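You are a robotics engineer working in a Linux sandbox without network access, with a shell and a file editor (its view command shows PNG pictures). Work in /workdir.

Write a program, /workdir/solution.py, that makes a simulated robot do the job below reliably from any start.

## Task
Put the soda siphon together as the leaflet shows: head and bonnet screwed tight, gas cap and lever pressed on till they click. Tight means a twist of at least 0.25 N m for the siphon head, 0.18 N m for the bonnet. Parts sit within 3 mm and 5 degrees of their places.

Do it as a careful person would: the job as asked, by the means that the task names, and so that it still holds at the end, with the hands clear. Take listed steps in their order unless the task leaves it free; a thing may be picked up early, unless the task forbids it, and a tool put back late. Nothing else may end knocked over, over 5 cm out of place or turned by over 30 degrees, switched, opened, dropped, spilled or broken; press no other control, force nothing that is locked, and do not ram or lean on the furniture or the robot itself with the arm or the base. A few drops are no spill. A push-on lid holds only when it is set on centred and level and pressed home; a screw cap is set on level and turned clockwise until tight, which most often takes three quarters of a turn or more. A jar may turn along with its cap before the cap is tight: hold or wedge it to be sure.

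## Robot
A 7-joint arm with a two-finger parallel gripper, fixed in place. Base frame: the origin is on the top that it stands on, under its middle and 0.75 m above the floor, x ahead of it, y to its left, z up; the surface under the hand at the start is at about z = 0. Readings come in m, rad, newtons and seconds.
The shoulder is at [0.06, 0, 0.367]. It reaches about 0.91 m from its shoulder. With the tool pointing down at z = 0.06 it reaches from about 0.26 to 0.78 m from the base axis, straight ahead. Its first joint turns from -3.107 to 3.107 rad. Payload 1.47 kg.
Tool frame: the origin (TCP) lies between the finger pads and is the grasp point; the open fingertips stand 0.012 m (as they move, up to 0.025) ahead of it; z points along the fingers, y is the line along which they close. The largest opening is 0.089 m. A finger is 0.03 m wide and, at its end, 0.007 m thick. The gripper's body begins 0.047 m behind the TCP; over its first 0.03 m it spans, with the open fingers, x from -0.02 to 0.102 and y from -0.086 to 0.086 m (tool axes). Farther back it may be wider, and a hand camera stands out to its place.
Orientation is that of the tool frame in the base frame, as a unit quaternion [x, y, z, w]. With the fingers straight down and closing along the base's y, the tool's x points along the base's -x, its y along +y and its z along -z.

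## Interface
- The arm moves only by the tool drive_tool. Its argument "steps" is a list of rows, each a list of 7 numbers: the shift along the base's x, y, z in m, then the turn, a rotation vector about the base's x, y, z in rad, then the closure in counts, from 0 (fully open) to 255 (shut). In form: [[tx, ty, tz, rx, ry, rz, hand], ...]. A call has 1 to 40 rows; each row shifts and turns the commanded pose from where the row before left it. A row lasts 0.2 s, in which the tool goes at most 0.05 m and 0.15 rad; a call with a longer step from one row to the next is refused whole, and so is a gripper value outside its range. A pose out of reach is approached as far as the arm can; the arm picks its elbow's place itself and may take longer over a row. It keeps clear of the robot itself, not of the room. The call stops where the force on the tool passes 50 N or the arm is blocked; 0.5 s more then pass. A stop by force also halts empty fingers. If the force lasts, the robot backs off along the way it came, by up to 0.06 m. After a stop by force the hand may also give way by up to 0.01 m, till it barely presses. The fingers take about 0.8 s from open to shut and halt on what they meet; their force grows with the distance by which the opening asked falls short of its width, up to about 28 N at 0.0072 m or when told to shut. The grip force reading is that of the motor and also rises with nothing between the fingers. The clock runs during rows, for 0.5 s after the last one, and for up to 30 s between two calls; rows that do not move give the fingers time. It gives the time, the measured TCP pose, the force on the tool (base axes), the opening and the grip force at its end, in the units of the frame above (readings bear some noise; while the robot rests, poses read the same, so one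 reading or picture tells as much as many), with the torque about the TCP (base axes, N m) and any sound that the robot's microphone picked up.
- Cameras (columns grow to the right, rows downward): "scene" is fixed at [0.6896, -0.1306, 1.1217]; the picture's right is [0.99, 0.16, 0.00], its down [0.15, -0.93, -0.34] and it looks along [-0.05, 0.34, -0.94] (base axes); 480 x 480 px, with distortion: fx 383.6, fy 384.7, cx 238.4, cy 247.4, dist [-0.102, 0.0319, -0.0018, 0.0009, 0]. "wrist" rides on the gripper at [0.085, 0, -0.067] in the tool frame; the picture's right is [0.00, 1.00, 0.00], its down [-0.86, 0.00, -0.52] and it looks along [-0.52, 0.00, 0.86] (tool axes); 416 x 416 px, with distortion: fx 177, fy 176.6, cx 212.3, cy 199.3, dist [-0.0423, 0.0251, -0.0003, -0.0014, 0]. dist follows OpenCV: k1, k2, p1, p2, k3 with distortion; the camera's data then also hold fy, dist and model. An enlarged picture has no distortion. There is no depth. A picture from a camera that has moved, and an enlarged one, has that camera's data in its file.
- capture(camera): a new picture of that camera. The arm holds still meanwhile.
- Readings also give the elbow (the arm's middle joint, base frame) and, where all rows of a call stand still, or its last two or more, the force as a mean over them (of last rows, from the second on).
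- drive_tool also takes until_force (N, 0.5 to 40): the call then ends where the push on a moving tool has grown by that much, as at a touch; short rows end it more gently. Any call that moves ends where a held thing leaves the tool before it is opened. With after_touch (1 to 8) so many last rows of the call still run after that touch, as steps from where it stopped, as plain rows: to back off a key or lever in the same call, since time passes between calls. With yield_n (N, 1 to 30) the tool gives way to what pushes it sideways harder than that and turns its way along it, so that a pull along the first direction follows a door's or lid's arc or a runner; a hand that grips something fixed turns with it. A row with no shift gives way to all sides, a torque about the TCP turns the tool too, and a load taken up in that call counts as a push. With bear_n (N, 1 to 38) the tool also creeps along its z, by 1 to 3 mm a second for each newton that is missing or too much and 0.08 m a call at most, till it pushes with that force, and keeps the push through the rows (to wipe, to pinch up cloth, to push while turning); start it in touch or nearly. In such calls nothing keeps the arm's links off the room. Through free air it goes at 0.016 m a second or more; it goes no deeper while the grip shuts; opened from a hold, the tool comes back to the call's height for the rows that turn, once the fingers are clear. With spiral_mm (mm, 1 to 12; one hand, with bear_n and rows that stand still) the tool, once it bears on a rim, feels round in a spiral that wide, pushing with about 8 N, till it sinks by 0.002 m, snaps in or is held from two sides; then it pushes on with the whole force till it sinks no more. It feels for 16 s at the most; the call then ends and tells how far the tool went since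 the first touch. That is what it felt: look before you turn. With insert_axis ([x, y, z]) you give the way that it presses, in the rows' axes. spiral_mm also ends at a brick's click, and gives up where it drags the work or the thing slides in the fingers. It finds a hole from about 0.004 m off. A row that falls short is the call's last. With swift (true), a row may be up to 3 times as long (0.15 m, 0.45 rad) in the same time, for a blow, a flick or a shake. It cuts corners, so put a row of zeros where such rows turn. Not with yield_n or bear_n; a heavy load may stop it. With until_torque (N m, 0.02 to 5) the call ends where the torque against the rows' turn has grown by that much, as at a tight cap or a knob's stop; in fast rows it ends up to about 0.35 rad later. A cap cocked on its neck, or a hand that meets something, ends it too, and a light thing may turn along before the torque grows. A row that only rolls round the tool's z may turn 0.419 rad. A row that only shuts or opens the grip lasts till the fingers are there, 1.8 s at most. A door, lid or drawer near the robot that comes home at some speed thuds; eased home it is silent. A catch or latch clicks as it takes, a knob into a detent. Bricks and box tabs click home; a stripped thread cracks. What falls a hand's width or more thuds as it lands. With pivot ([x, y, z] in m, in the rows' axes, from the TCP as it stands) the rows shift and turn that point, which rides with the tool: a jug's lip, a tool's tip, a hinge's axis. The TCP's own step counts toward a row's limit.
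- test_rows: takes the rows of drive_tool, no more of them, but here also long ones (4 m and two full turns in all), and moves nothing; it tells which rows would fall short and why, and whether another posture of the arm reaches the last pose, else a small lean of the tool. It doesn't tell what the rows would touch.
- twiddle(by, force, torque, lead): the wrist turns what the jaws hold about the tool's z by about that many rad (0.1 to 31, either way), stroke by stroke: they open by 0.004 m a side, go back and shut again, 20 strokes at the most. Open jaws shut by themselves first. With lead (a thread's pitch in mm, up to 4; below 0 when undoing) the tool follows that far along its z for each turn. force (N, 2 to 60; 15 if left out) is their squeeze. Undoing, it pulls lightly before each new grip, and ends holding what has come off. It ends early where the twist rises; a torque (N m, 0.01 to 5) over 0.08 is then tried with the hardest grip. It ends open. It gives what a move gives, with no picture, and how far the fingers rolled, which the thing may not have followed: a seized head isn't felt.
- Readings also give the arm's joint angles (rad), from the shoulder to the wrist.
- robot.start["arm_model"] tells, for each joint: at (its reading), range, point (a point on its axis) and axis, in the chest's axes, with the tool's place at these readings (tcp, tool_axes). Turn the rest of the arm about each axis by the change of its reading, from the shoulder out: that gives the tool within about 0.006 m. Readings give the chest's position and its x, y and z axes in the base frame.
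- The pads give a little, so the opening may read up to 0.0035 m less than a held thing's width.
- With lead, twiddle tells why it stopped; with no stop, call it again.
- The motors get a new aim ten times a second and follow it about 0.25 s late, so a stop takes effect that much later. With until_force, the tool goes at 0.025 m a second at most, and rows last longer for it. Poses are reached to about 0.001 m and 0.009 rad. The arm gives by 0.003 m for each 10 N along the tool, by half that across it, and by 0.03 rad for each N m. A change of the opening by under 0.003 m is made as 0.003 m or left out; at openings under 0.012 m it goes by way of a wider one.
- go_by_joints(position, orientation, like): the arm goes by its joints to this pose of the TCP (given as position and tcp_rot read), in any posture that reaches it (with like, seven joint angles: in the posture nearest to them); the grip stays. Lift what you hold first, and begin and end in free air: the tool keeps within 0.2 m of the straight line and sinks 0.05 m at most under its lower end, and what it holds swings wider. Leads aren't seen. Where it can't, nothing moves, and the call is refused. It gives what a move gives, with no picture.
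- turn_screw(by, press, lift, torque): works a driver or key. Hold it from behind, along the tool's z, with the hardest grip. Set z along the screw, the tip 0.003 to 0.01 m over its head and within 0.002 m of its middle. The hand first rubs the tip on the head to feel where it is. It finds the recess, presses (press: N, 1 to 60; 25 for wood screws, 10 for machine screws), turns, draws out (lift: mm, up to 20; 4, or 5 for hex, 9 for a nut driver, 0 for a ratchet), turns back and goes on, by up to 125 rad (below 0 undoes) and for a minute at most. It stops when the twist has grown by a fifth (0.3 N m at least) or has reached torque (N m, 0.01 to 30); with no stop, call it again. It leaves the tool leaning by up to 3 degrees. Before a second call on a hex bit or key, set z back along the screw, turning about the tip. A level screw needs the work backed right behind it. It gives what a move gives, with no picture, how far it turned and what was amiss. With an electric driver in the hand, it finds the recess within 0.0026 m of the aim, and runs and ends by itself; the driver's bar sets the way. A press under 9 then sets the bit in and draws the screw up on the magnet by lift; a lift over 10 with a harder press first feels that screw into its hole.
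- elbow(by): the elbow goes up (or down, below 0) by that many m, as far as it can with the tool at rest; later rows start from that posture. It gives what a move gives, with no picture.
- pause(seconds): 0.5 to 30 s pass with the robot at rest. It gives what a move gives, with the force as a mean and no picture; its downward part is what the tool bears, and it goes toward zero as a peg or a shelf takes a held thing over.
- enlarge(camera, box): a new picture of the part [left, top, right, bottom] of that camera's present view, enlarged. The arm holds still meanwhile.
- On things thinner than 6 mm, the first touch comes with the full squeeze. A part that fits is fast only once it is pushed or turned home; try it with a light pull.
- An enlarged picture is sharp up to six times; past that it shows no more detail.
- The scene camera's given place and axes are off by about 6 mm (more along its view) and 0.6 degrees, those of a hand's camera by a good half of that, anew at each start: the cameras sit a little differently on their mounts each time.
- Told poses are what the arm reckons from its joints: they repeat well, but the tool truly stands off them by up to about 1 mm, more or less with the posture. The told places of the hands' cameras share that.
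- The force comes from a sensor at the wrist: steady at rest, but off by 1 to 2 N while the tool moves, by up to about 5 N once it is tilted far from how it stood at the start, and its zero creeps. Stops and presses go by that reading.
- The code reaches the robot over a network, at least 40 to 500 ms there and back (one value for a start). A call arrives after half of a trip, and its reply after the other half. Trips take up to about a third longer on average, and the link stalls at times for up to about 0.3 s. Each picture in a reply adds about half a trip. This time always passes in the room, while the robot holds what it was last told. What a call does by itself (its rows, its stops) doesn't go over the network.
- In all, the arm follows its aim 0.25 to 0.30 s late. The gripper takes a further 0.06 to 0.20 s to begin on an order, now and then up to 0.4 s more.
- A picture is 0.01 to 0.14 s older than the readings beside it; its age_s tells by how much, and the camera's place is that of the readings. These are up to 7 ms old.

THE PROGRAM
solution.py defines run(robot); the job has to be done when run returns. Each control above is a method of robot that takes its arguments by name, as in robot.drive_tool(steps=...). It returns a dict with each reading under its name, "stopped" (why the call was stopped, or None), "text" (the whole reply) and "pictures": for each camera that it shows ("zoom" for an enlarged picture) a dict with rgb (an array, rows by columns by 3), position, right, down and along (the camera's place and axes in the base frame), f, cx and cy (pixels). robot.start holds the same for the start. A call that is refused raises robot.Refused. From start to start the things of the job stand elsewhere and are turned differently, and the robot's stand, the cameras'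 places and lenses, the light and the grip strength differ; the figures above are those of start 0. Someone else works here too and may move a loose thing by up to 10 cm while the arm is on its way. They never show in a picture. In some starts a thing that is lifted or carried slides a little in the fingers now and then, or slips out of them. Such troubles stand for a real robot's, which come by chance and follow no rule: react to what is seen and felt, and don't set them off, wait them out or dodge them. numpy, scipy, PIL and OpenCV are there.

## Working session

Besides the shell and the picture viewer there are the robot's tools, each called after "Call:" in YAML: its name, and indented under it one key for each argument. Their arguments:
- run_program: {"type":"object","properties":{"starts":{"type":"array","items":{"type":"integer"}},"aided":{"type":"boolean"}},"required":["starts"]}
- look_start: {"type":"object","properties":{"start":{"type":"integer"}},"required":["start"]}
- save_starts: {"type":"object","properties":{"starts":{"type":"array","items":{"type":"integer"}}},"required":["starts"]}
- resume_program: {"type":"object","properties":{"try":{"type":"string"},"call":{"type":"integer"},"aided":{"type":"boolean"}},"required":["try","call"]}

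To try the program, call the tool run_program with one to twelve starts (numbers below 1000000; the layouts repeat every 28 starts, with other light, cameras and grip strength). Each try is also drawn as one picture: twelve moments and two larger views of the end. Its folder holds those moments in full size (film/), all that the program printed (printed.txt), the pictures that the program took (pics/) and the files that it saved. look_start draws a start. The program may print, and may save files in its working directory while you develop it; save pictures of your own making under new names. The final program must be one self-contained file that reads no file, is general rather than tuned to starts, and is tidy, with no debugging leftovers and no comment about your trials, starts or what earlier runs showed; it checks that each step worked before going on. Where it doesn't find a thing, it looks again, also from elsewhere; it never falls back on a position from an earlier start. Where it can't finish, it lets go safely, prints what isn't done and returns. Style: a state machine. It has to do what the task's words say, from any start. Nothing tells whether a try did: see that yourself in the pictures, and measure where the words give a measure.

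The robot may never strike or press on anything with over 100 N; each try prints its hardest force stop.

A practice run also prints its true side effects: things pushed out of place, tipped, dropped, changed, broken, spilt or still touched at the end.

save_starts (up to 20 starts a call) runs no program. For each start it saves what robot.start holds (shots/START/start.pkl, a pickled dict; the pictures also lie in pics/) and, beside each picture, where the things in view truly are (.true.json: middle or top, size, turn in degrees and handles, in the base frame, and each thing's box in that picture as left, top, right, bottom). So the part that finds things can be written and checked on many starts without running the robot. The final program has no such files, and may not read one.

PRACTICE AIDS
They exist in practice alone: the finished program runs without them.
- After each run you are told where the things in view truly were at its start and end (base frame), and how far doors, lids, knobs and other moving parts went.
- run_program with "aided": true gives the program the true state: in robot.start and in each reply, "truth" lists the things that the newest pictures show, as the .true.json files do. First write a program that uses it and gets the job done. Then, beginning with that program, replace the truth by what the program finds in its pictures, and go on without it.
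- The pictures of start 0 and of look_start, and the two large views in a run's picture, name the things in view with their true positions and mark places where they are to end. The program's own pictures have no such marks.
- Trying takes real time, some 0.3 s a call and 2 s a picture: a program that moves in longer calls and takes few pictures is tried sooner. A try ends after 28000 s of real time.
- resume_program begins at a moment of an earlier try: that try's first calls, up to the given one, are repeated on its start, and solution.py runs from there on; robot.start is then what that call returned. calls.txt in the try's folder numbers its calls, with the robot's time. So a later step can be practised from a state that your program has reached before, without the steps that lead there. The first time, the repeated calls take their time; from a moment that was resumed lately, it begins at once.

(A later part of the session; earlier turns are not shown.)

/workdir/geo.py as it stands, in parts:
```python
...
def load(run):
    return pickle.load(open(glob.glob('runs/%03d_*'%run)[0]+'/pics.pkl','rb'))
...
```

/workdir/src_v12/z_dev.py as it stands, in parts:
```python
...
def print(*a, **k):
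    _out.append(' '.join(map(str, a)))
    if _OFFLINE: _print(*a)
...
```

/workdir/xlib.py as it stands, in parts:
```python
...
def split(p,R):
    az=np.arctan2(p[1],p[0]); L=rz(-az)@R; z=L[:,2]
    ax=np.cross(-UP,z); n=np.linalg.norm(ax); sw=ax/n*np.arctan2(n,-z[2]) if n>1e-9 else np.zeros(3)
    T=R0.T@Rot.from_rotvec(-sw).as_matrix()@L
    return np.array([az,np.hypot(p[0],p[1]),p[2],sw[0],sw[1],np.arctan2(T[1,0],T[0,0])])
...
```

View /workdir/m.png

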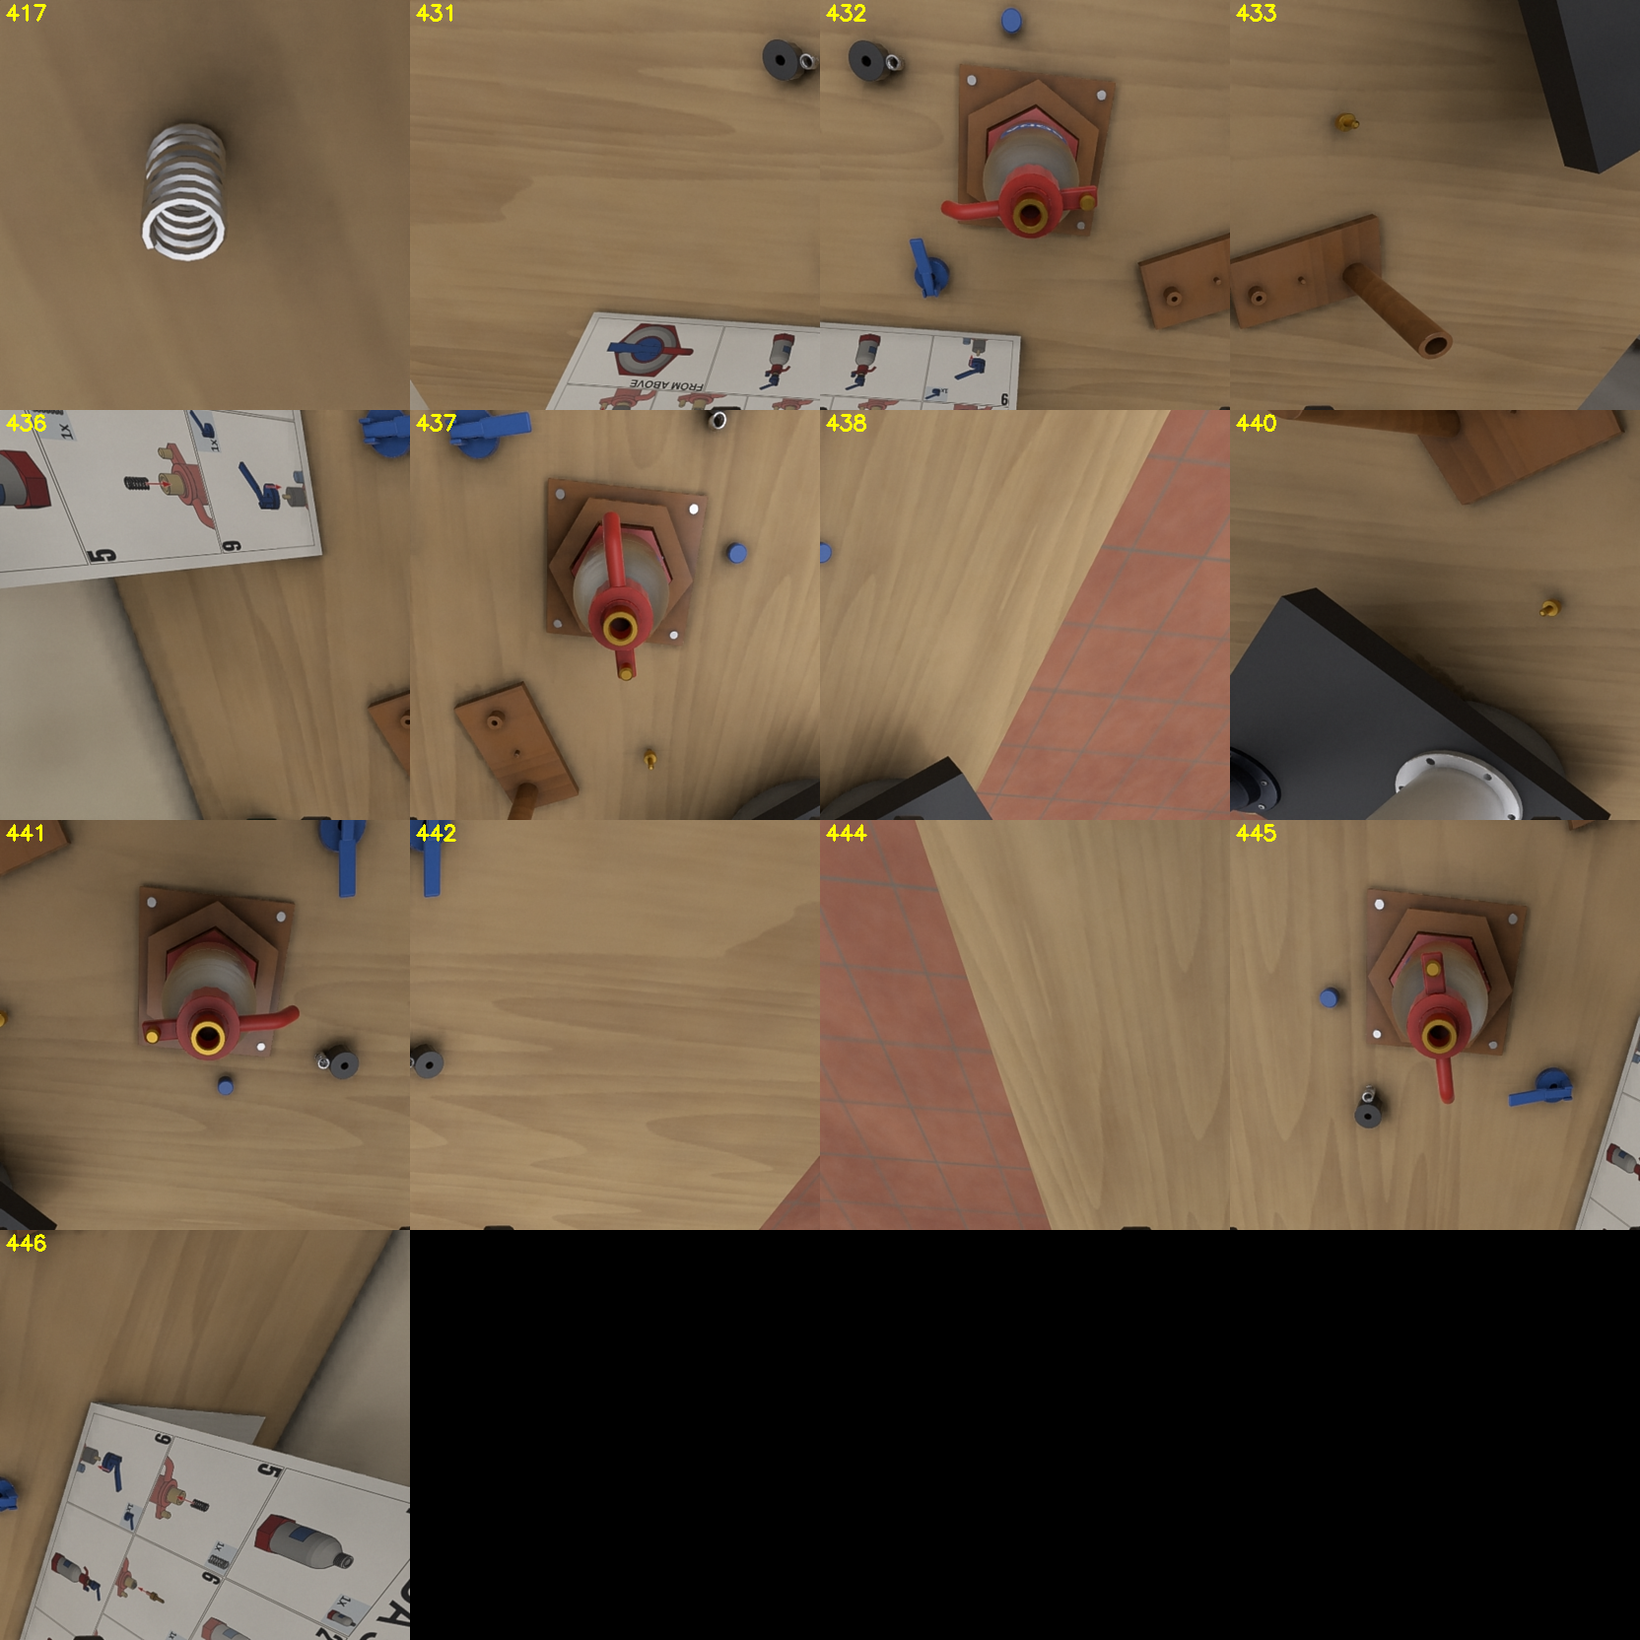

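```bash
cd /workdir && cat src/b_sight.py src/c_table.py
```

```text
# ----------------------------------------------------------------------------- sight

def ramp(value, low, high):
    return np.clip((value - low) / (high - low), 0, 1)


def tint_of(rgb):
    """Log red/green and blue/green ratios, which shadows hardly change."""
    logs = np.log(rgb + 6)
    return logs[..., [0, 2]] - logs[..., [1]]


class Eye:
    """What is learnt about the hand camera: the table's tint in it and its mounting error."""

    def __init__(self):
        self.table_tint = None
        self.mount_error = np.zeros(6)

    def learn_tint(self, views):
        tints = np.concatenate([tint_of(view.rgb[::4, ::4]).reshape(-1, 2) for view in views])
        wooden = (tints[:, 1] < -0.18) & (tints[:, 0] < -tints[:, 1])
        self.table_tint = np.median(tints[wooden] if wooden.any() else tints, axis=0)


class View:
    """One undistorted picture of the hand camera."""

    def __init__(self, picture, eye):
        self.rgb = cv2.GaussianBlur(picture["rgb"].astype(np.float32), (0, 0), 0.8)
        axes = np.array([picture["right"], picture["down"], picture["along"]]).T
        self.told = frame(Rotation.from_matrix(axes).as_matrix(), picture["position"])
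        self.focal, self.centre = picture["f"], np.array([picture["cx"], picture["cy"]])
        self.width, self.eye, self.classes = self.rgb.shape[1], eye, None

    @property
    def pose(self):
        return self.told @ shift(self.eye.mount_error[:3]) @ turn(self.eye.mount_error[3:])

    def pixels(self, local):
        return local[..., :2] / np.maximum(local[..., 2:], MM) * self.focal + self.centre

    def project(self, points):
        return self.pixels(placed(inverse(self.pose), points))

    def shows(self, pixels, border=0):
        return ((pixels >= border) & (pixels <= self.width - 1 - border)).all(axis=-1)

    def colour(self, names):
        """How well each pixel matches any of the named colours, from 0 to 1."""
        if self.classes is None:
            tint = tint_of(self.rgb) - self.eye.table_tint
            warm, rosy = tint @ (0.49, -0.87), tint @ (0.87, 0.49)
            red, blue = ramp(rosy, 0.26, 0.40), ramp(warm, -0.45, -0.60)
            brown = ramp(rosy, 0.03, 0.08) * (1 - red)
            brass = ramp(rosy, -0.04, -0.12) * ramp(warm, 0.08, 0.25)
            grey = ramp(warm, -0.05, -0.17) * (1 - blue) * ramp(rosy, 0.10, 0.05)
            table = ramp(np.abs(rosy), 0.08, 0.05) * ramp(warm, -0.12, -0.06)
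            shade = self.rgb.mean(axis=2)
            classes = dict(red=red, blue=blue, brown=brown, brass=brass, grey=grey, table=table,
                           black=ramp(shade / np.median(shade), 0.55, 0.35))
            self.classes = {name: (255 * share).astype(np.uint8) for name, share in classes.items()}
        return np.minimum(sum(self.classes[name] / np.float32(255) for name in names), 1)


def sample(image, pixels):
    pixels = pixels.astype(np.float32)
    return cv2.remap(image, pixels[..., 0], pixels[..., 1], cv2.INTER_LINEAR,
                     borderMode=cv2.BORDER_REPLICATE)


def mosaic(views, colours, points):
    """A colour's strength at a grid of points in each view; NaN where a view misses them."""
    layers = []
    for view in views:
        pixels = view.project(points)
        layers.append(np.where(view.shows(pixels), sample(view.colour(colours), pixels), np.nan))
    return np.array(layers)


def mean_seen(layers):
    return np.nansum(layers, axis=0) / np.maximum(np.isfinite(layers).sum(axis=0), 1)


def ground_grid(centre, reach, step, height):
    offsets = np.arange(-reach, reach + step / 2, step)
    xs, ys = np.meshgrid(centre[0] + offsets, centre[1] + offsets, indexing="ij")
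    return np.dstack([xs, ys, np.full_like(xs, height)])


def ring_mean(image, inner, outer):
    """Mean over a ring round every cell; the radii are in cells."""
    offsets = np.arange(-int(outer) - 1, int(outer) + 2)
    radii = np.hypot(*np.meshgrid(offsets, offsets))
    kernel = ((radii >= inner) & (radii <= outer)).astype(float)
    return cv2.filter2D(image, -1, kernel / kernel.sum())


def peaks(score, points, least, apart):
    """Points at the score's local maxima, the best first."""
    cells = np.argwhere((score == maximum_filter(score, apart)) & (score > least))
    return [points[i, j] for i, j in sorted(cells, key=lambda cell: -score[tuple(cell)])]


def filled(polygons, size):
    mask = np.zeros((size, size), np.uint8)
    for polygon in polygons:
        corners = cv2.convexHull(np.round(polygon.reshape(-1, 2) * 16).astype(np.int32))
        cv2.fillConvexPoly(mask, corners, 1, shift=4)
    return mask


def template(mask, gap=0):
    """Filter that responds to a patch of this shape with nothing round it, beyond a blurred gap."""
    inner, outer = (cv2.dilate(mask, np.ones((2 * width + 1,) * 2, np.uint8))
                    for width in (gap, gap + 3))
    return mask / mask.sum() - (0.8 + 0.7 * gap) * (outer - inner) / (outer - inner).sum()


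def distinct(options, count):
    """The best of (score, pose) options that are turned well apart from each other."""
    chosen = []
    for score, pose in sorted(options, key=first, reverse=True):
        if all(np.linalg.norm(turn_between(pose, other)) > 0.6 for _, other in chosen):
            chosen.append((score, pose))
    return chosen[:count]


def outline(thing, pose, view):
    """Visible edge points of a thing, in its own frame, with their normals in the picture."""
    to_camera = inverse(view.pose) @ pose
    polygons = [view.pixels(placed(to_camera, piece.reshape(-1, 3))) for piece in thing.pieces]
    loops = []
    for piece, polygon in zip(thing.pieces, polygons):
        hull = cv2.convexHull(polygon.astype(np.float32), returnPoints=False).ravel()
        loops.append((piece.reshape(-1, 3)[hull], polygons))
    for height, radius in thing.rings:
        if inverse(to_camera)[2, 3] > height * MM:
            nearer = [polygon for piece, polygon in zip(thing.pieces, polygons)
                      if piece[..., 2].min() > (height - 0.1) * MM]
            loops.append((drum(height, height + 1, radius)[0], nearer))
    points, normals = [], []
    for loop, covering in loops:
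        loop = np.vstack([loop, loop[:1]])
        pixels = view.pixels(placed(to_camera, loop))
        sides = np.diff(pixels, axis=0)
        lengths = np.linalg.norm(sides, axis=1) + 1e-9
        ends = np.cumsum(lengths)
        marks = np.arange(0.5, ends[-1], np.clip(ends[-1] / 40, 2, 6))
        side = np.searchsorted(ends, marks)
        back = ((ends[side] - marks) / lengths[side])[:, None]
        normal = sides[side, ::-1] * (1, -1) / lengths[side, None]
        beside = pixels[side + 1] - sides[side] * back + 2.5 * normal
        keep = view.shows(beside, 4)
        columns, rows = np.round(beside[keep]).astype(int).T
        keep[keep] = filled(covering, view.width)[rows, columns] == 0
        points.append((loop[side + 1] * (1 - back) + loop[side] * back)[keep])
        normals.append(normal[keep])
    return np.concatenate(points), np.concatenate(normals)


def nearest_edges(view, pixels, normals, reach):
    """Offset along each normal to the clearest edge within reach, and that edge's contrast."""
    steps = np.arange(-np.ceil(reach) - 1.5, np.ceil(reach) + 1.6, 0.5)
    profile = sample(view.rgb, pixels[:, None] + normals[:, None] * steps[:, None])
    ahead, behind = profile[:, 4:], profile[:, :-4]
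    shade = ahead.sum(axis=2, keepdims=True) + behind.sum(axis=2, keepdims=True) + 150
    change = (ahead - behind) * 6 / shade
    tone = (ahead + behind + 50) * 3 / shade
    brightening = change.mean(axis=2, keepdims=True)
    contrast = np.sqrt(((change - tone * brightening) ** 2).sum(axis=2)
                       + 0.2 * brightening[..., 0] ** 2)
    steps = steps[2:-2]
    best = (contrast * np.exp(-0.5 * (steps / reach) ** 2))[:, 1:-1].argmax(axis=1) + 1
    before, peak, after = (contrast[np.arange(len(best)), best + i] for i in (-1, 0, 1))
    nudge = (after - before) / np.maximum(2 * (2 * peak - before - after), 1e-6)
    return steps[best] + 0.5 * np.clip(nudge, -1, 1), peak


def fit(thing, guess, views, doubt, reach=2 * MM, above=-1.0, axes=np.eye(3), centre=None):
    """Moves the thing's outline onto the edges in the views.

    `doubt` is the guess's uncertainty in three shifts along `axes` and three turns about
    `centre`; edges lower than `above` are taken as hidden. Returns the pose and the share of
    the outline that lies on edges.
    """
    centre = placed(guess, thing.middle) if centre is None else centre
    prior, change, pose, support = 1 / np.square(doubt), np.zeros(6), guess, 0.0
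    for search in reach * np.array([1, 1, 0.7, 0.5, 0.3, 0.1, 0.1]):
        rows, misses, weights, matched = [], [], [], []
        for view in views:
            points, normals = outline(thing, pose, view)
            points = placed(pose, points)
            points, normals = points[points[:, 2] > above], normals[points[:, 2] > above]
            if len(points) < 8:
                continue
            local = placed(inverse(view.pose), points)
            pixel_size = local[:, 2].mean() / view.focal
            noise = np.hypot(0.3 * MM, 0.6 * pixel_size)
            offsets, contrast = nearest_edges(view, view.pixels(local), normals,
                                              max(search, 2.5 * noise) / pixel_size)
            miss = offsets * pixel_size
            pull = np.c_[normals, -(normals * local[:, :2]).sum(axis=1) / local[:, 2]]
            pull = pull @ view.pose[:3, :3].T
            rows.append(np.c_[pull @ axes, np.cross(points - centre, pull) @ axes])
            misses.append(miss)
            trust = ramp(contrast, 0.015, 0.06) / (1 + (miss / max(search / 2, noise)) ** 2)
            weights.append(trust * 25 / len(points) / noise ** 2)
            matched.append(np.mean((np.abs(miss) < 1.5 * noise) * ramp(contrast, 0.015, 0.04)))
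        if not rows:
            return guess, 0.0
        rows, misses, weights = map(np.concatenate, (rows, misses, weights))
        change += np.linalg.solve(rows.T @ (rows * weights[:, None]) + np.diag(prior),
                                  rows.T @ (weights * misses) - prior * change)
        pose = shift(axes @ change[:3]) @ about(centre, turn(axes @ change[3:])) @ guess
        support = np.mean(matched)
    return pose, support


def guesses(thing, down, views, spot, radius):
    """Poses resting on one side near `spot`, by how well its colour fills their silhouettes."""
    cell = min(thing.size / 12, 3 * MM)
    shifts = ground_grid((0, 0), radius, cell, 0)
    yaws = [0] if thing.round and abs(down[2]) == 1 else np.arange(0, 6.28, thing.turn_step)
    poses = [thing.resting(down, yaw, spot) for yaw in yaws]
    half = int(1.5 * (thing.size + radius) / cell) + 6
    scores = np.zeros((len(poses), *shifts.shape[:2]))
    for view in views:
        camera = inverse(view.pose)
        scale = placed(camera, spot)[2] / view.focal / cell
        origin = view.project(spot) * scale - half
        colour = cv2.GaussianBlur(view.colour(thing.colours), (0, 0), 0.5 / scale)
        window = cv2.warpAffine(colour, np.c_[np.eye(2) * scale, -origin], (2 * half, 2 * half))
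        moves = (view.project(spot + shifts) - view.project(spot)) * scale
        for score, pose in zip(scores, poses):
            polygons = [view.pixels(placed(camera @ pose, piece)).reshape(-1, 2) * scale - origin
                        for piece in thing.pieces]
            corner = np.floor(np.concatenate(polygons).min(axis=0)) - 5
            size = int((np.concatenate(polygons) - corner).max()) + 6
            inside = filled([polygon - corner for polygon in polygons], size)
            match = cv2.filter2D(window, -1, template(inside, 1), anchor=(0, 0),
                                 borderType=cv2.BORDER_CONSTANT)
            score += sample(match, corner + moves) / len(views)
    found = [(score.max(), shift(shifts.reshape(-1, 3)[score.argmax()]) @ pose)
             for score, pose in zip(scores, poses)]
    return distinct(found, 2)


def mouth_shown(thing, pose, views):
    """Over 1 if the views that face the underside show the opening in it, under 1 if not."""
    cameras = [placed(inverse(pose), view.pose[:3, 3]) for view in views]
    facing = [view for view, camera in zip(views, cameras)
              if camera[2] < -0.25 * np.linalg.norm(camera)]
    if not thing.mouth or not facing:
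        return 1.0
    return 0.4 + 1.6 * fit(disc(thing.mouth), pose, facing, np.repeat([0.3 * MM, 1e-4], 3), MM)[1]


def trust(thing, doubted, upright, pose):
    """Weight of a pose; it falls with each of the doubted (thing, pose) pairs that it is like."""
    doubts = sum(other is thing and np.linalg.norm(placed(other_pose - pose, thing.middle)) < 0.015
                 and other_pose[:3, 2] @ pose[:3, 2] > 0.7 for other, other_pose in doubted)
    return 0.7 ** doubts * (upright if lean(pose) < 0.1 else 1)


def recognise(thing, views, spot, radius, belief, leaning=False):
    """A score from 0 to 1 and the pose of the thing near `spot`, on a surface of that height.

    It is taken to rest on one of its sides, or else to be `leaning` in any way. Rival poses
    are weighed by the function `belief`.
    """
    downs = [] if not views else thing.slants() if leaning else thing.rests
    options = [(likeness, guess, down) for down in downs
               for likeness, guess in guesses(thing, down, views, spot, radius) if likeness > 0.15]
    sightings = [(0.0, np.eye(4))]
    for likeness, guess, down in sorted(options, key=first, reverse=True)[:10]:
        tilt, lift = (0.2, 5) if leaning else (0.01 if abs(down[2]) == 1 else 0.06, 1)
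        pose, support = fit(thing, guess, views, (5 * MM, 5 * MM, lift * MM, tilt, tilt, 0.2),
                            reach=np.clip(thing.size / 8, 2 * MM, 6 * MM))
        score = mouth_shown(thing, pose, views) * np.sqrt(likeness) * support
        foot = thing.foot(pose)
        sightings.append((0.65 * score, raised(pose, max(0, -foot))) if leaning
                         else (score, raised(pose, spot[2] - foot)))
    return max(sightings, key=lambda seen: seen[0] * belief(seen[1]))


def calibrate(eye, views, spot):
    """Finds the bottle's bore in each view and, from how they agree, the camera's mounting.

    Returns the middle of the bore, or None if the views do not agree on one.
    """
    sightings = []
    for view in views:
        likeness, guess = guesses(BORE, -UP, [view], spot, 0.025)[0]
        if likeness > 0.4:
            pose, _ = fit(BORE, guess, [view], (3 * MM, 3 * MM, 1e-5, 1e-5, 1e-5, 1e-5), MM)
            sightings.append((view, view.project(pose[:3, 3])))
    if len(sightings) < 0.7 * len(views):
        return None

    def misses(unknowns):
        eye.mount_error = unknowns[:6] * np.repeat([2.5 * MM, 0.005], 3)
        bore = spot + unknowns[6:] * (0.02, 0.02, 0.5 * MM)
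        off = [(view.project(bore) - pixel) * np.linalg.norm(view.told[:3, 3] - bore) / view.focal
               for view, pixel in sightings]
        return np.r_[np.ravel(off) / (0.2 * MM), unknowns]

    solution = least_squares(misses, np.zeros(9), loss="soft_l1", f_scale=2).x
    agreed = np.median(np.abs(misses(solution)[:-9])) < 3
    return spot + solution[6:] * (0.02, 0.02, 0) if agreed else None


# ----------------------------------------------------------------------------- the table

BORE_HEIGHT = 0.170
POST_HEIGHT = 0.168
RACK = (-0.055, 0.015, 0.018)   # where the riser tube stands in the board's post
UNKNOWN_HEIGHT = 0.28           # the leaflet and whatever else hides the table count as this tall
SLOPE = ((0.03, 0.08), (0.06, 0.14), (0.09, 0.2))   # its height up to so far behind its foot
NO_WALL = shift(-3 * X)
CELL = 2 * MM                   # of the map of the table


def bottle_spots(views):
    """Places where a grey column stands on a brown plate with bare table round it."""
    ground = ground_grid((0.5, 0), 0.55, 5 * MM, 0.015)
    plate = mean_seen(mosaic(views, BOTTLE.colours, ground))
    table = mean_seen(mosaic(views, ("table",), ground))
    column = np.mean([mean_seen(mosaic(views, ("grey",), ground + UP * height))
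                      for height in (0.09, 0.12, 0.15)], axis=0)
    score = ring_mean(plate, 9, 14) * ring_mean(table, 22, 27) * ring_mean(column, 0, 4)
    return [np.array([*spot[:2], BORE_HEIGHT]) for spot in peaks(score, ground, 0.1, 15)[:3]]


def find_base(thing, telltale, views, grid, allowed):
    """Pose of a thing by its flat base; a piece on that base tells which way round it is."""
    colour = mean_seen(mosaic(views, thing.colours, grid + UP * thing.pieces[0][1, 0, 2]))
    cell, options = grid[1, 0, 0] - grid[0, 0, 0], []
    half = int(0.11 / cell)
    for yaw in np.radians(np.arange(0, 360, 5)):
        base = placed(turn(UP * yaw), thing.pieces[0])[..., [1, 0]] / cell + half
        score = cv2.filter2D(colour, -1, template(filled([base], 2 * half + 1))) * allowed
        options.append((score.max(), shift(grid.reshape(-1, 3)[score.argmax()]) @ turn(UP * yaw)))
    options = distinct(options, 4)
    doubt = (5 * MM, 5 * MM, 1e-5, 1e-5, 1e-5, 0.1)
    poses = [fit(thing, guess, views, doubt, 5 * MM)[0] for score, guess in options
             if score >= 0.9 * options[0][0]]
    return max(poses, key=lambda pose: fit(telltale, pose, views, np.full(6, MM))[1])


def racked(part, pose):
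    return part is RISER and lean(pose) < 0.3


def showing(part, pose):
    """Middle and radius of what shows of a loose part."""
    if racked(part, pose):
        return placed(pose, UP * 0.16), 0.025
    return placed(pose, part.middle), 1.3 * part.size + 0.006


def racked_riser(guess, views):
    """A score and the pose of the riser tube in the board's post, where only its top shows."""
    pose, support = fit(RISER, guess, views, (4 * MM, 4 * MM, MM, 1e-3, 1e-3, 1e-3), 5 * MM,
                        POST_HEIGHT)
    flange = placed(pose, drum(153, 153.1, 9.5))
    likeness = mean_seen(mosaic(views, RISER.colours, flange)).mean()
    return np.sqrt(likeness) * support, at_height(pose, RACK[2])


def seated(part, guess, views, above=-1.0, any_way_round=False):
    """Pose of a part on the siphon, and the share of its outline that lies on edges."""
    doubt = (2 * MM, 2 * MM, 2 * MM, 0.005, 0.005, 0.1 if any_way_round else 0.03)
    yaws = np.arange(42 if any_way_round else 1) * np.pi / 21
    return max((fit(part, guess @ turn(UP * yaw), views, doubt, 3 * MM, above) for yaw in yaws),
               key=itemgetter(1))


class Relief:
    """Heights of obstacles on a millimetre grid, each widened by a margin."""
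    CORNER, CELLS = np.array([-0.4, -1.0]), (1600, 2000)

    def __init__(self, prisms, margin):
        self.heights, pen = np.zeros(self.CELLS, np.uint16), max(1, int(2 * margin / MM))
        for polygon, top in sorted(prisms, key=lambda prism: prism[1]):
            corners = [np.round((polygon - self.CORNER)[:, ::-1] / MM).astype(np.int32)]
            cv2.fillPoly(self.heights, corners, round(top / MM))
            cv2.polylines(self.heights, corners, True, round(top / MM), pen)

    def at(self, points):
        cells = np.round((points[..., :2] - self.CORNER) / MM).astype(int)
        cells = np.clip(cells, 0, np.subtract(self.CELLS, 1))
        return self.heights[cells[..., 0], cells[..., 1]] * MM

    def clearance(self, points):
        return (points[..., 2] - self.at(points)).min(axis=-1)


def prisms_of(pieces, pose):
    corners = [placed(pose, piece.reshape(-1, 3)).astype(np.float32) for piece in pieces]
    return [(cv2.convexHull(points[:, :2].copy())[:, 0], points[:, 2].max()) for points in corners]


def from_shelf(points):
    """Distance of the nearest of the points from the top of the robot's stand."""
    return np.linalg.norm(points - np.clip(points, SHELF[0, 0], SHELF[1, 2]), axis=-1).min()


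def overhung(points):
    return from_shelf(np.maximum(points, (-1, -1, SHELF[0, 0, 2]))) < 6 * MM


def drawn_back(tool, points):
    """The tool's pose, moved back along its lean until its points are not under the shelf."""
    for back in np.arange(0, 0.09, 0.01):
        pose = shift(-back * tool[:3, 2] * (1, 1, 0)) @ tool
        if not overhung(placed(pose, points)):
            break
    return pose


def tidied(mask, operation, radius):
    kernel = cv2.getStructuringElement(cv2.MORPH_ELLIPSE, (2 * int(radius / CELL) + 1,) * 2)
    return cv2.morphologyEx(mask.astype(np.uint8), operation, kernel) > 0


def room_in(mask):
    """Each cell's distance from the border of the mask."""
    return cv2.distanceTransform(mask.astype(np.uint8), cv2.DIST_L2, 5) * CELL


def find_wall(hull, feet):
    """The side of the table's hull with most points at which something rises from the table.

    The pose's x axis points from the wall into the room.
    """
    sides = [(feet[feet @ level(yaw) < edge + 6 * MM], yaw) for yaw in np.arange(0, 6.28, 0.005)
             if (edge := (hull @ level(yaw)).min()) < -0.25]
    points, yaw = max(sides, key=lambda side: len(side[0]))
    if len(points) * CELL < 0.06:
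        return NO_WALL
    middle = points.mean(axis=0)
    slope = np.polyfit((points - middle) @ level(yaw + np.pi / 2), points @ level(yaw), 1)[0]
    return shift(middle) @ turn(UP * (yaw - slope))


class Table:
    """Where everything stands, as made out from pictures taken all round above the bottle."""

    def __init__(self, views, bore):
        self.bore, self.parts = bore, {}
        self.sightings, self.unsure = [], []
        self.grid = ground_grid(bore, 0.56, CELL, 0)
        coarse = self.grid[::2, ::2]
        away = np.linalg.norm((coarse - bore)[..., :2], axis=2)
        self.fixtures = {STAND: np.eye(4),
                         BOTTLE: find_base(BOTTLE, HOLDER, views, coarse, away < 3 * MM),
                         BOARD: find_base(BOARD, POST, views, coarse, away > 0.11)}
        bottle, board = (prisms_of(thing.pieces, self.fixtures[thing]) for thing in (BOTTLE, BOARD))
        rack = prisms_of(POST.pieces, raised(self.fixtures[BOARD], 0.025))
        self.ground = Relief(bottle[:2] + board[:1], 0)
        self.screens = Relief(bottle[2:] + rack, 3 * MM)
        self.wooden, self.ruddy = np.full((2, *self.grid.shape[:2]), -1.0)
        self.map_room(views)

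    def map_room(self, views):
        """Adds views to the map of the bare table, the wall, and large things in the way."""
        for strength, colours in ((self.wooden, ["table"]),
                                  (self.ruddy, ["table", "brown", "red"])):
            strength[:] = np.fmax.reduce([strength, *mosaic(views, colours, self.grid)])
        bare = tidied(self.wooden > 0.5, cv2.MORPH_OPEN, 0.008).astype(np.uint8)
        _, labels, stats, _ = cv2.connectedComponentsWithStats(bare)
        self.bare = labels == 1 + stats[1:, cv2.CC_STAT_AREA].argmax()
        hull = cv2.convexHull(np.argwhere(self.bare))[:, 0]
        top = filled([hull[:, ::-1]], len(self.grid)) > 0
        floor = tidied((self.ruddy > 0.5) & ~top, cv2.MORPH_OPEN, 0.02)
        hidden = ~self.bare & ~floor & (self.ground.at(self.grid) == 0)
        solid = tidied(hidden & (self.wooden >= 0), cv2.MORPH_OPEN, 0.02)
        feet = self.bare & (room_in(~solid) < 1.5 * CELL)
        self.wall = find_wall(self.grid[tuple(hull.T)], self.grid[feet])
        hidden &= placed(inverse(self.wall), self.grid)[..., 0] > 2 * CELL
        self.large = tidied(hidden, cv2.MORPH_OPEN, 0.033)
        self.fringe = hidden & (room_in(~self.large) < 0.015)
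        self.inland = room_in(top & ~self.large) > 0.008
        self.heights = np.full(self.large.shape, UNKNOWN_HEIGHT)
        by_wall = placed(inverse(self.wall), self.grid)[..., 0] < 0.33
        for depth, height in reversed(SLOPE):
            ahead = self.grid - self.grid[0, 0] + self.wall[:3, 0] * (depth + 0.015)
            free = sample(room_in(~self.large), ahead[..., [1, 0]] / CELL) > 0.015
            self.heights[by_wall & free] = height

    def prisms(self, without=None):
        """Outlines and heights of all that stands on the table."""
        parts = [prism for part, pose in self.parts.items()
                 for prism in prisms_of(part.pieces, pose)]
        unknown = self.large | self.fringe & (Relief(parts, 0.015).at(self.grid) == 0)
        steps = [(self.grid[contour[:, 0, 1], contour[:, 0, 0], :2], height)
                 for height in np.unique(self.heights)
                 for contour in cv2.findContours(np.uint8(unknown & (self.heights >= height)),
                                                 cv2.RETR_EXTERNAL, cv2.CHAIN_APPROX_SIMPLE)[0]]
        return steps + [prism for thing, pose in {**self.fixtures, **self.parts}.items()
                        if thing is not without for prism in prisms_of(thing.pieces, pose)]

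    def enter(self, part, pose):
        """Notes a measured pose; a part that lies against the wall tells where that is."""
        self.parts[part] = pose
        gap = placed(inverse(self.wall) @ pose, part.corners)[:, 0].min()
        if gap < 0.01:
            self.wall = self.wall @ shift(X * gap)

    def below(self, point):
        """The spot under `point` on the table, the plate, the holder or the board."""
        return np.array([*point[:2], self.ground.at(point)])

    def in_sight(self, spot, views):
        """The views in which neither the bottle, the post nor the shelf hides the spot."""
        steps = np.linspace(0.05, 0.8, 100)[:, None]
        lines = [spot + steps * (view.pose[:3, 3] - spot) for view in views]
        return [view for view, line in zip(views, lines) if view.shows(view.project(spot), 12)
                and self.screens.clearance(line) > 0 and from_shelf(line) > 0]

    def vacant(self):
        """Cells in which nothing known stands, not even a screw of the plate."""
        screws = [drum(0, 30, 4, x=x, y=y) for x, y in product((-63, 63), repeat=2)]
        known = [prism for thing, pose in {**self.fixtures, **self.parts}.items()
                 for prism in prisms_of(thing.pieces, pose)]
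        taken = Relief(known + prisms_of(screws, self.fixtures[BOTTLE]), 0)
        return self.inland & (taken.at(self.grid) <= self.ground.at(self.grid))

    def fits_in(self, part, pose):
        """Whether no other thing is known to be in that place."""
        middle = placed(pose, part.middle)
        return self.screens.at(middle) == 0 and all(
            np.linalg.norm(placed(other_pose, other.surface) - middle, axis=1).min() > 9 * MM
            for other, other_pose in self.parts.items())

    def search(self, parts, views, doubted=(), leaning=False):
        """Looks for the parts that are missing or unsure, and enters the best sightings so far."""
        while self.unsure:
            del self.parts[self.unsure.pop()]
        if RISER in parts and RISER not in self.parts:
            score, pose = racked_riser(self.fixtures[BOARD] @ shift(RACK), views)
            if score > 0.25:
                self.parts[RISER] = pose
        vacant = self.vacant()
        for part in (part for part in parts if part not in self.parts):
            radius, belief = part.girth * MM / CELL, partial(trust, part, doubted, 1.2)
            heights = self.ground.at(self.grid) + min(part.middle[2], 0.015)
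            colour = mean_seen(mosaic(views, part.colours, self.grid + UP * heights[..., None]))
            colour *= self.inland
            blob = ring_mean(colour, 0, radius) - 0.7 * ring_mean(colour, radius + 4, radius + 9)
            for spot in map(self.below, peaks(blob * vacant, self.grid, 0.08, 13)[:8]):
                score, pose = recognise(part, self.in_sight(spot, views), spot,
                                        part.size / 3 + 8 * MM, belief, leaning)
                self.sightings.append((score * belief(pose), part, pose))
        for score, part, pose in sorted(self.sightings, key=first, reverse=True):
            if score > 0.28 and part not in self.parts and self.fits_in(part, pose):
                self.parts[part] = pose
                if score < 0.55:
                    self.unsure.append(part)

    def free_spots(self, shoulder, count=3):
        """Roomy spots of bare table within easy reach, ahead of the robot if there are any."""
        room = room_in(self.bare & (Relief(self.prisms(), 0).at(self.grid) == 0))
        reach = np.linalg.norm((self.grid - shoulder)[..., :2], axis=2)
        away = np.linalg.norm((self.grid - self.bore)[..., :2], axis=2)
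        score = (np.minimum(room, 0.13) - 0.1 * away - np.maximum(np.abs(reach - 0.47) - 0.08, 0)
                 - 0.2 * np.maximum(0.2 - self.grid[..., 0], 0))
        return peaks(score, self.grid, 0, 41)[:count]
```

```bash
cd /workdir && cat src/e_plan.py; cat t25.py; cat off.py | head -40
```

```text
# ----------------------------------------------------------------------------- planning grips

GAP = 0.011     # by which the fingers are opened wider than a part, before and after a grip


@dataclass
class Move:
    """A grip (the tool's pose in the part's frame) and the pose to which it takes the part."""
    grip: np.ndarray
    width: float
    goal: np.ndarray
    final: bool


def pad_places(hold, pitch, girth):
    """Places (x, z) for the middle of the fingertips' end on a hold, each with a cost.

    The steps take in the places where a corner just clears the table under a lying part and
    under a standing one. The cost grows as less of the hold lies well inside the pads.
    """
    sin, cos = np.sin(pitch), np.cos(pitch)
    heights = np.arange(hold.low + 0.5, hold.high)
    xs = (1.8 + 16 * abs(cos) - girth) % 3 + np.arange(-21, 16, 3)
    zs = (1.8 + 16 * sin - hold.low) % 3 + np.arange(hold.low - 18, hold.high + 16, 3)
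    for x, z in product(xs, zs):
        aside, along = np.meshgrid(np.array([-2, 0, 2]) - x, heights - z)
        across, depth = aside * cos - along * sin, aside * sin + along * cos
        on_pad = (np.abs(across) < 15.3) & (depth > 0.7) & (depth < 30)
        if on_pad.all() if hold.facings else (on_pad.sum(axis=0) >= (2, 4, 2)).all():
            yield x, z, (ramp(on_pad.sum() / 3, 14, 0) + 0.02 * abs(across[on_pad].mean())
                         + 0.04 * abs(depth[on_pad].mean() - 8) ** 0.5)


@lru_cache(maxsize=1)
class Grips:
    """The ways to hold a part: straight from above, aslant, or by its ends, in order of cost."""

    def __init__(self, part):
        def rolls(degrees):
            return np.array([turn(UP * np.radians(angle)) for angle in degrees])

        def tool(width, x, z, pitch):
            return (shift(np.array([x, 0, z]) * MM) @ turn(Y * (np.pi + pitch))
                    @ shift(-UP * fingertip(width)))

        width, flips = 2 * part.holds[0].radius * MM, rolls((0, 180))
        bases = rolls(range(0, 360, 10 if part.round else 180))
        entries = [(bases @ tool(width, 0, part.grip, 0), width, 0, -1)]
        for hold, pitch in product(part.holds, np.radians(range(0, 166, 15))):
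            width = 2 * hold.radius * MM
            bases = shift(X * hold.x * MM) @ rolls(hold.facings or range(0, 360, 15))
            for (x, z, cost), flip in product(pad_places(hold, pitch, part.girth), flips):
                entries.append((bases @ tool(width, x, z, pitch) @ flip, width, pitch + 1e-3, cost))
        if part.ends:
            width = 2 * part.middle[2]
            bases = shift(part.middle) @ rolls(range(0, 360, 5)) @ turn(X * np.pi / 2)
            zs = np.arange(2 - part.girth, part.ends - 2)
            for x, z, flip in product(range(-13, 14), zs, flips):
                cost = 1 + abs(x) / 30 + ramp(part.ends - z, 12, 3)
                entries.append((bases @ tool(width, x, z, 0) @ flip, width, np.pi, cost))
        poses, *figures = zip(*entries)
        self.poses = np.concatenate(poses)
        self.widths, self.pitches, self.costs = np.repeat(figures, list(map(len, poses)), axis=1)


def gripping(width):
    return Hand(round(width / MM), round((width + GAP) / MM))


class Planner:
    """Finds how to take one part to its place, by way of a free spot of the table if need be."""
    PATIENCE = 5000     # grips tried in one search
    SEARCHES = 200      # searches for one plan

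    def __init__(self, part, table, chain, extra=()):
        self.part, self.chain, self.grips = part, chain, Grips(part)
        self.space = Space([*table.prisms(without=part), *extra], table.wall)
        self.spots = table.free_spots(chain.shoulder)
        self.upright = [down for down in part.rests if down[2] == -1]
        self.searches = 0

    def resting_places(self, pose, rests):
        """Poses on the free spots; a round part on its end may come down on any of its sides."""
        spin = np.radians(165) * (self.part.round and abs(pose[2, 2]) > 0.95)
        choices = product(self.spots, rests, np.arange(12) * np.pi / 6)
        return [self.part.resting(down, yaw, spot) @ turn(UP * spin * number)
                for number, (spot, down, yaw) in enumerate(choices)]

    def rough_costs(self, pose, chosen):
        """Cost of some of the grips on the part in this pose; infinite if plainly impossible."""
        if len(chosen) > 10000:
            halves = np.array_split(chosen, 2)
            return np.concatenate([self.rough_costs(pose, half) for half in halves])
        tools, costs = pose @ self.grips.poses[chosen], np.full(len(chosen), np.inf)
        tilts, strains = np.arccos(np.clip(-tools[:, 2, 2], -1, 1)), self.chain.strain(tools)
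        possible = ((tilts < np.where(tools[:, 2, 3] < 0.1, 1.4, 1.6))
                    & (strains < 0.99) & (strains > 0.25))
        for width in np.unique(self.grips.widths[chosen]):
            some = np.flatnonzero(possible & (self.grips.widths[chosen] == width))
            hand, rotations = gripping(width), tools[some, :3, :3].transpose(0, 2, 1)
            tips, knobs = (points @ rotations + tools[some, None, :3, 3]
                           for points in (hand.tips, hand.knobs))
            clear = ((self.space.tight.clearance(tips) > 1.2 * MM)
                     & (self.space.body.clearance(knobs) > 6 * MM))
            cost = (0.4 * tilts[some] ** 2 + ramp(tilts[some], 1.1, 1.6)
                    + 0.5 * (self.space.roomy.clearance(tips) < MM)
                    + 1.5 * ramp(strains[some], 0.92, 1) + ramp(strains[some], 0.45, 0.25))
            costs[some] = np.where(clear, cost, np.inf)
        return costs

    def room_for(self, pose, grip, width):
        """Whether the hand can come down on the part in this pose, shut, and leave again."""
        tool, points = pose @ grip, placed(inverse(grip), self.part.surface)
        opened = round((width + GAP) / MM)
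        return (self.space.admits(tool, gripping(width))
                and not Hand(round(width / MM) + 4, opened).contains(points)
                and not any(Hand(opened, opened).contains(points - tool[2, :3] * lift)
                            for lift in (0.005, 0.01, 0.02, 0.035)))

    def in_reach(self, pose, grip, width):
        tool = pose @ grip
        bulk = np.concatenate([opened_from(width).whole, placed(inverse(grip), self.part.corners)])
        return self.chain.descends(raised(self.space.hover(tool, bulk), 0.035), tool, self.space)

    def moves(self, pose, goals, final, steepest=np.pi):
        """The cheapest feasible move from the pose to each of the goals, the cheapest first."""
        self.searches += 1
        chosen = np.flatnonzero(self.grips.pitches <= steepest)
        costs = self.grips.costs[chosen] + self.rough_costs(pose, chosen)
        chosen, costs = chosen[np.isfinite(costs)], costs[np.isfinite(costs)]
        totals = np.array([np.float32(costs + self.rough_costs(goal, chosen)) for goal in goals])
        options = np.flatnonzero(np.isfinite(totals))
        takes, reached, served, patience = {}, {}, set(), self.PATIENCE

        def workable(place, where, index):
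            grip, width = self.grips.poses[index], self.grips.widths[index]
            key = where, np.round(grip[:3, :3], 2).tobytes()
            if reached.get(key) is False or not self.room_for(place, grip, width):
                return False
            reached[key] = self.in_reach(place, grip, width)
            return reached[key]

        for option in options[np.argsort(totals.flat[options])]:
            where, index = option // len(chosen), chosen[option % len(chosen)]
            if where not in served and index not in takes:
                takes[index] = workable(pose, -1, index)
            if where not in served and takes[index]:
                if workable(goals[where], where, index):
                    served.add(where)
                    yield Move(self.grips.poses[index], self.grips.widths[index],
                               goals[where], final)
                patience -= 1
                if patience == 0:
                    return

    def fetch(self, pose):
        """A move that brings the part to a free spot, or None."""
        places = self.resting_places(pose, self.upright if lean(pose) < 0.3 else self.part.rests)
        return next(self.moves(pose, places, False), None)

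    def plan(self, pose, goals, steepest, detours=2):
        """The first move on the shortest way from the pose to one of the goals, or None.

        Where the table is in the fingers' way, a part is let go just above it, or else tipped
        a little, so that it settles by itself.
        """
        for move in self.moves(pose, goals, True, steepest):
            return move
        stages = [*product([0], ((0, 0), (9, 0), (12, 0.5), (12, -0.5)), self.upright),
                  *product([1], ((0, 0), (9, 0)), self.part.rests)]
        for further, (gap, tip), down in (stage for stage in stages if stage[0] < detours):
            places = [raised(place @ turn(X * tip), gap * MM)
                      for place in self.resting_places(pose, [down])]
            for move in islice(self.moves(pose, places, False), 20):
                settled = raised(move.goal, -gap * MM) @ turn(X * -tip)
                if self.plan(settled, goals, steepest, further):
                    return move
                if self.searches > self.SEARCHES:
                    return None
        return None
# every survey of the given runs, offline: first sweep only
from rv import *
def bore_of(r): return np.array(re.findall(r'bore \[(.*?)\]',r.txt)[-1].split(),float)/1000
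def installed(r,b):
    out={}
    for p in PARTS:
        t=r.truth(p.name,b)
        if t and t['centre'][2]>.1 and flat_distance(t['centre'],bore_of(r))<.05: out[p]=truepose(p,t)
    return out
if __name__=='__main__':
  for name in sys.argv[1:]:
    r=Run(name); bore=bore_of(r); last=None
    for a,b,p in r.spans('survey'):
        t=r.truth(p.name,b)
        if not t or (p,t['centre'])==last: continue
        last=(p,t['centre']); V=r.views(a,b); v=V[:12]; b0=[c for c in r.en if a<=c<=b][:12][-1]
        t0=time.time(); tb=Table(v,bore); tb.parts.update(installed(r,b0)); todo=[q for q in PARTS if q not in tb.parts]; tb.search(todo,v); note=''
        if p not in tb.parts: tb.search([p],v,(),True); note+=' leaning'
        for k in range(12,len(V),12):
            if p not in tb.parts: tb.map_room(V[k:k+12]); tb.search(todo,V[k:k+12]); note+=f' sweep{k//12}'
        w=inverse(tb.wall); out=[]
        for q in todo:
            t=r.truth(q.name,b)
            if q not in tb.parts: out.append(f'{q.name} NONE'); continue
            e=flat_distance(placed(tb.parts[q],q.middle),t['centre'])*1000; l=np.degrees(lean(tb.parts[q]))
            if e>4 or abs(l-t['tilt'])>10 or (q is p and t['tilt']>10): out.append(f"{q.name} e{e:.0f} lean {l:.0f}/{t['tilt']}")
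        print(name,a,p.name,f'wall {placed(w,bore)[0]*1000:.1f} yaw {np.degrees(wrapped(4*(heading(tb.wall[:3,0])-heading(tb.fixtures[BOTTLE][:3,0])))/4):.1f} {time.time()-t0:.0f}s',note,out,flush=True)
import pickle,glob,numpy as np,cv2,time,sys
for f in sorted(glob.glob('src/[a-y]_*.py')): exec(compile(open(f).read(),f,'exec'))
from mont import mont
np.set_printoptions(precision=1,suppress=True,linewidth=170)
def data(s):
    f=glob.glob(f'runs/018_start{s}/pics.pkl') or glob.glob(f'runs/017_start{s}/pics.pkl')
    return pickle.load(open(f[0],'rb'))
def truepose(part,t):
    c=np.array(t['centre']); yaw=np.radians(t['yaw']+90)
    if part is HEAD and t['tilt']>45:
        ax=level(np.radians(t['yaw']-90)); Xd=-np.cross(UP,ax)*np.cos(.19)+UP*np.sin(.19)
        R=np.array([Xd,np.cross(ax,Xd),ax]).T; return frame(R,c-R@[-.01,0,.027]+[0,0,0])
    R=turn(UP*yaw)
    if t['tilt']>45: R=R@turn(Y*np.radians(-t['tilt']))
    off={'siphon head':[-.01,0,.027],'soda lever':[.018,0,.0205]}.get(part.name,[0,0,part.middle[2]])
    return frame(R[:3,:3],c-R[:3,:3]@off)
def draw(view,items,crop=None):
    im=np.clip(view.rgb,0,255).astype(np.uint8).copy()
    for thing,pose in items:
        if pose is None: continue
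        p,n=outline(thing,pose,view)
        for u in view.project(placed(pose,p)): cv2.circle(im,tuple(np.round(u*16).astype(int)),10,(0,255,0),-1,cv2.LINE_AA,4)
    return im
```

```bash
cd /workdir && cat rv.py; python3 - <<'EOF'
import json,glob,numpy as np
np.set_printoptions(precision=3,suppress=True)
P='runs/059_start134/pics'
fs=sorted(glob.glob(P+'/*.json'),key=lambda f:int(f.split('/')[-1].split('_')[0]))
for f in fs:
    n=int(f.split('/')[-1].split('_')[0])
    if 150<n<260:
        d=json.load(open(f)); print(n,np.array(d['position']),round(d['f']),end=' | ')
EOF
sed -n 140,185p runs/059_start134/calls.txt | tr '\n' ';'
```

```text
from off import *
import json,re,os
from PIL import Image
class Run:
    def __init__(s,name):
        s.name=name; s.start,s.L=pickle.load(open(f'runs/{name}/log.pkl','rb'))
        fs=sorted(glob.glob(f'runs/{name}/pics/*zoom.png'),key=lambda f:int(f.split('/')[-1].split('_')[0]))
        s.en=[i+1 for i,l in enumerate(s.L) if l[0]=='enlarge']; s.files=dict(zip(s.en,fs))
        s.eye=Eye(); s.eye.learn_tint([s.view(c) for c in s.en[:2]])
        s.txt=open(f'runs/{name}/dev.txt').read()
        m=re.findall(r'mount \[(.*?)\]',s.txt); s.eye.mount_error=np.array(m[-1].split(),float)/1000
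        s.states=[(int(a),b,c) for a,b,c in re.findall(r'^\[(\d+) t=\d+\] (\w+) (.*)$',s.txt,re.M)]
    def view(s,c):
        p=dict(s.L[c-1][2]['pictures']['zoom'],rgb=np.array(Image.open(s.files[c]).convert('RGB'))); return View(p,s.eye)
    def views(s,a,b): return [s.view(c) for c in s.en if a<=c<=b]
    def truth(s,name,upto):
        for n,a,r in s.L[:upto][::-1]:
            if not isinstance(r,tuple) and n=='enlarge':
                for t in r.get('truth') or []:
                    if t['name']==name: return t
    def spans(s,state):
        for (a,st,p),(b,_,_) in zip(s.states,s.states[1:]+[(len(s.L),0,0)]):
            if st==state: yield a+1,b,next(t for t in PARTS if t.name==p)
160 [ 0.379 -0.213  0.339] 1077 | 163 [ 0.407 -0.361  0.339] 1077 | 165 [ 0.266 -0.312  0.339] 1077 | 167 [ 0.053 -0.242  0.279] 604 | 169 [ 0.154 -0.354  0.279] 614 | 171 [ 0.2   -0.211  0.279] 614 | 175 [ 0.115 -0.288  0.2  ] 469 | 195 [ 0.334 -0.21   0.489] 452 | 196 [ 0.334 -0.21   0.489] 452 | 197 [ 0.334 -0.21   0.489] 451 | 199 [ 0.435 -0.279  0.489] 452 | 200 [ 0.435 -0.279  0.489] 452 | 201 [ 0.435 -0.279  0.489] 451 | 203 [ 0.366 -0.38   0.489] 452 | 204 [ 0.366 -0.38   0.489] 452 | 205 [ 0.366 -0.38   0.489] 451 | 208 [ 0.265 -0.311  0.489] 452 | 209 [ 0.265 -0.311  0.489] 452 | 210 [ 0.265 -0.311  0.489] 451 | 214 [ 0.633 -0.33   0.28 ] 564 | 216 [ 0.733 -0.218  0.279] 411 | 218 [ 0.586 -0.189  0.28 ] 857 | 222 [ 0.334 -0.209  0.489] 452 | 223 [ 0.334 -0.21   0.489] 452 | 224 [ 0.334 -0.21   0.489] 451 | 226 [ 0.435 -0.28   0.49 ] 452 | 227 [ 0.435 -0.28   0.49 ] 452 | 228 [ 0.435 -0.28   0.49 ] 451 | 230 [ 0.366 -0.381  0.489] 452 | 231 [ 0.366 -0.381  0.489] 452 | 232 [ 0.366 -0.381  0.489] 451 | 234 [ 0.265 -0.312  0.489] 452 | 235 [ 0.265 -0.312  0.489] 452 | 236 [ 0.265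 -0.312  0.489] 451 | 240 [ 0.504 -0.251  0.489] 452 | 241 [ 0.504 -0.251  0.489] 452 | 242 [ 0.504 -0.251  0.489] 451 | 244 [ 0.604 -0.321  0.489] 452 | 245 [ 0.604 -0.321  0.489] 452 | 246 [ 0.604 -0.321  0.489] 451 | 248 [ 0.675 -0.222  0.489] 452 | 249 [ 0.675 -0.222  0.489] 452 | 250 [ 0.675 -0.222  0.489] 451 | 252 [ 0.576 -0.15   0.489] 452 | 253 [ 0.576 -0.151  0.489] 452 | 254 [ 0.576 -0.151  0.489] 451 | 258 [ 0.272 -0.026  0.489] 452 | 259 [ 0.272 -0.026  0.489] 452 | 140 234.3 s enlarge;141 236.2 s go_by_joints;142 236.2 s enlarge;143 239.5 s go_by_joints;144 239.6 s enlarge;145 242.9 s go_by_joints;146 243.0 s enlarge;147 248.0 s go_by_joints;148 249.3 s go_by_joints;149 249.4 s enlarge;150 251.1 s drive_tool;151 254.2 s drive_tool;152 255.2 s drive_tool;153 256.5 s drive_tool;154 257.5 s drive_tool;155 258.6 s drive_tool;156 260.6 s drive_tool;157 262.0 s go_by_joints;158 263.4 s go_by_joints;159 264.8 s go_by_joints;160 266.9 s go_by_joints;161 268.1 s drive_tool;162 270.2 s drive_tool;163 271.1 s drive_tool;164 272.6 s drive_tool;165 274.5 s go_by_joints;166 276.0 s go_by_joints;167 276.1 s enlarge;168 276.3 s enlarge;169 276.4 s enlarge;170 279.2 s go_by_joints;171 279.3 s enlarge;172 279.4 s enlarge;173 279.6 s enlarge;174 282.4 s go_by_joints;175 282.4 s enlarge;176 282.6 s enlarge;177 282.8 s enlarge;178 285.5 s go_by_joints;179 285.6 s enlarge;180 285.8 s enlarge;181 285.9 s enlarge;182 309.0 s go_by_joints;183 311.1 s go_by_joints;184 311.2 s enlarge;185 315.4 s go_by_joints;
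```

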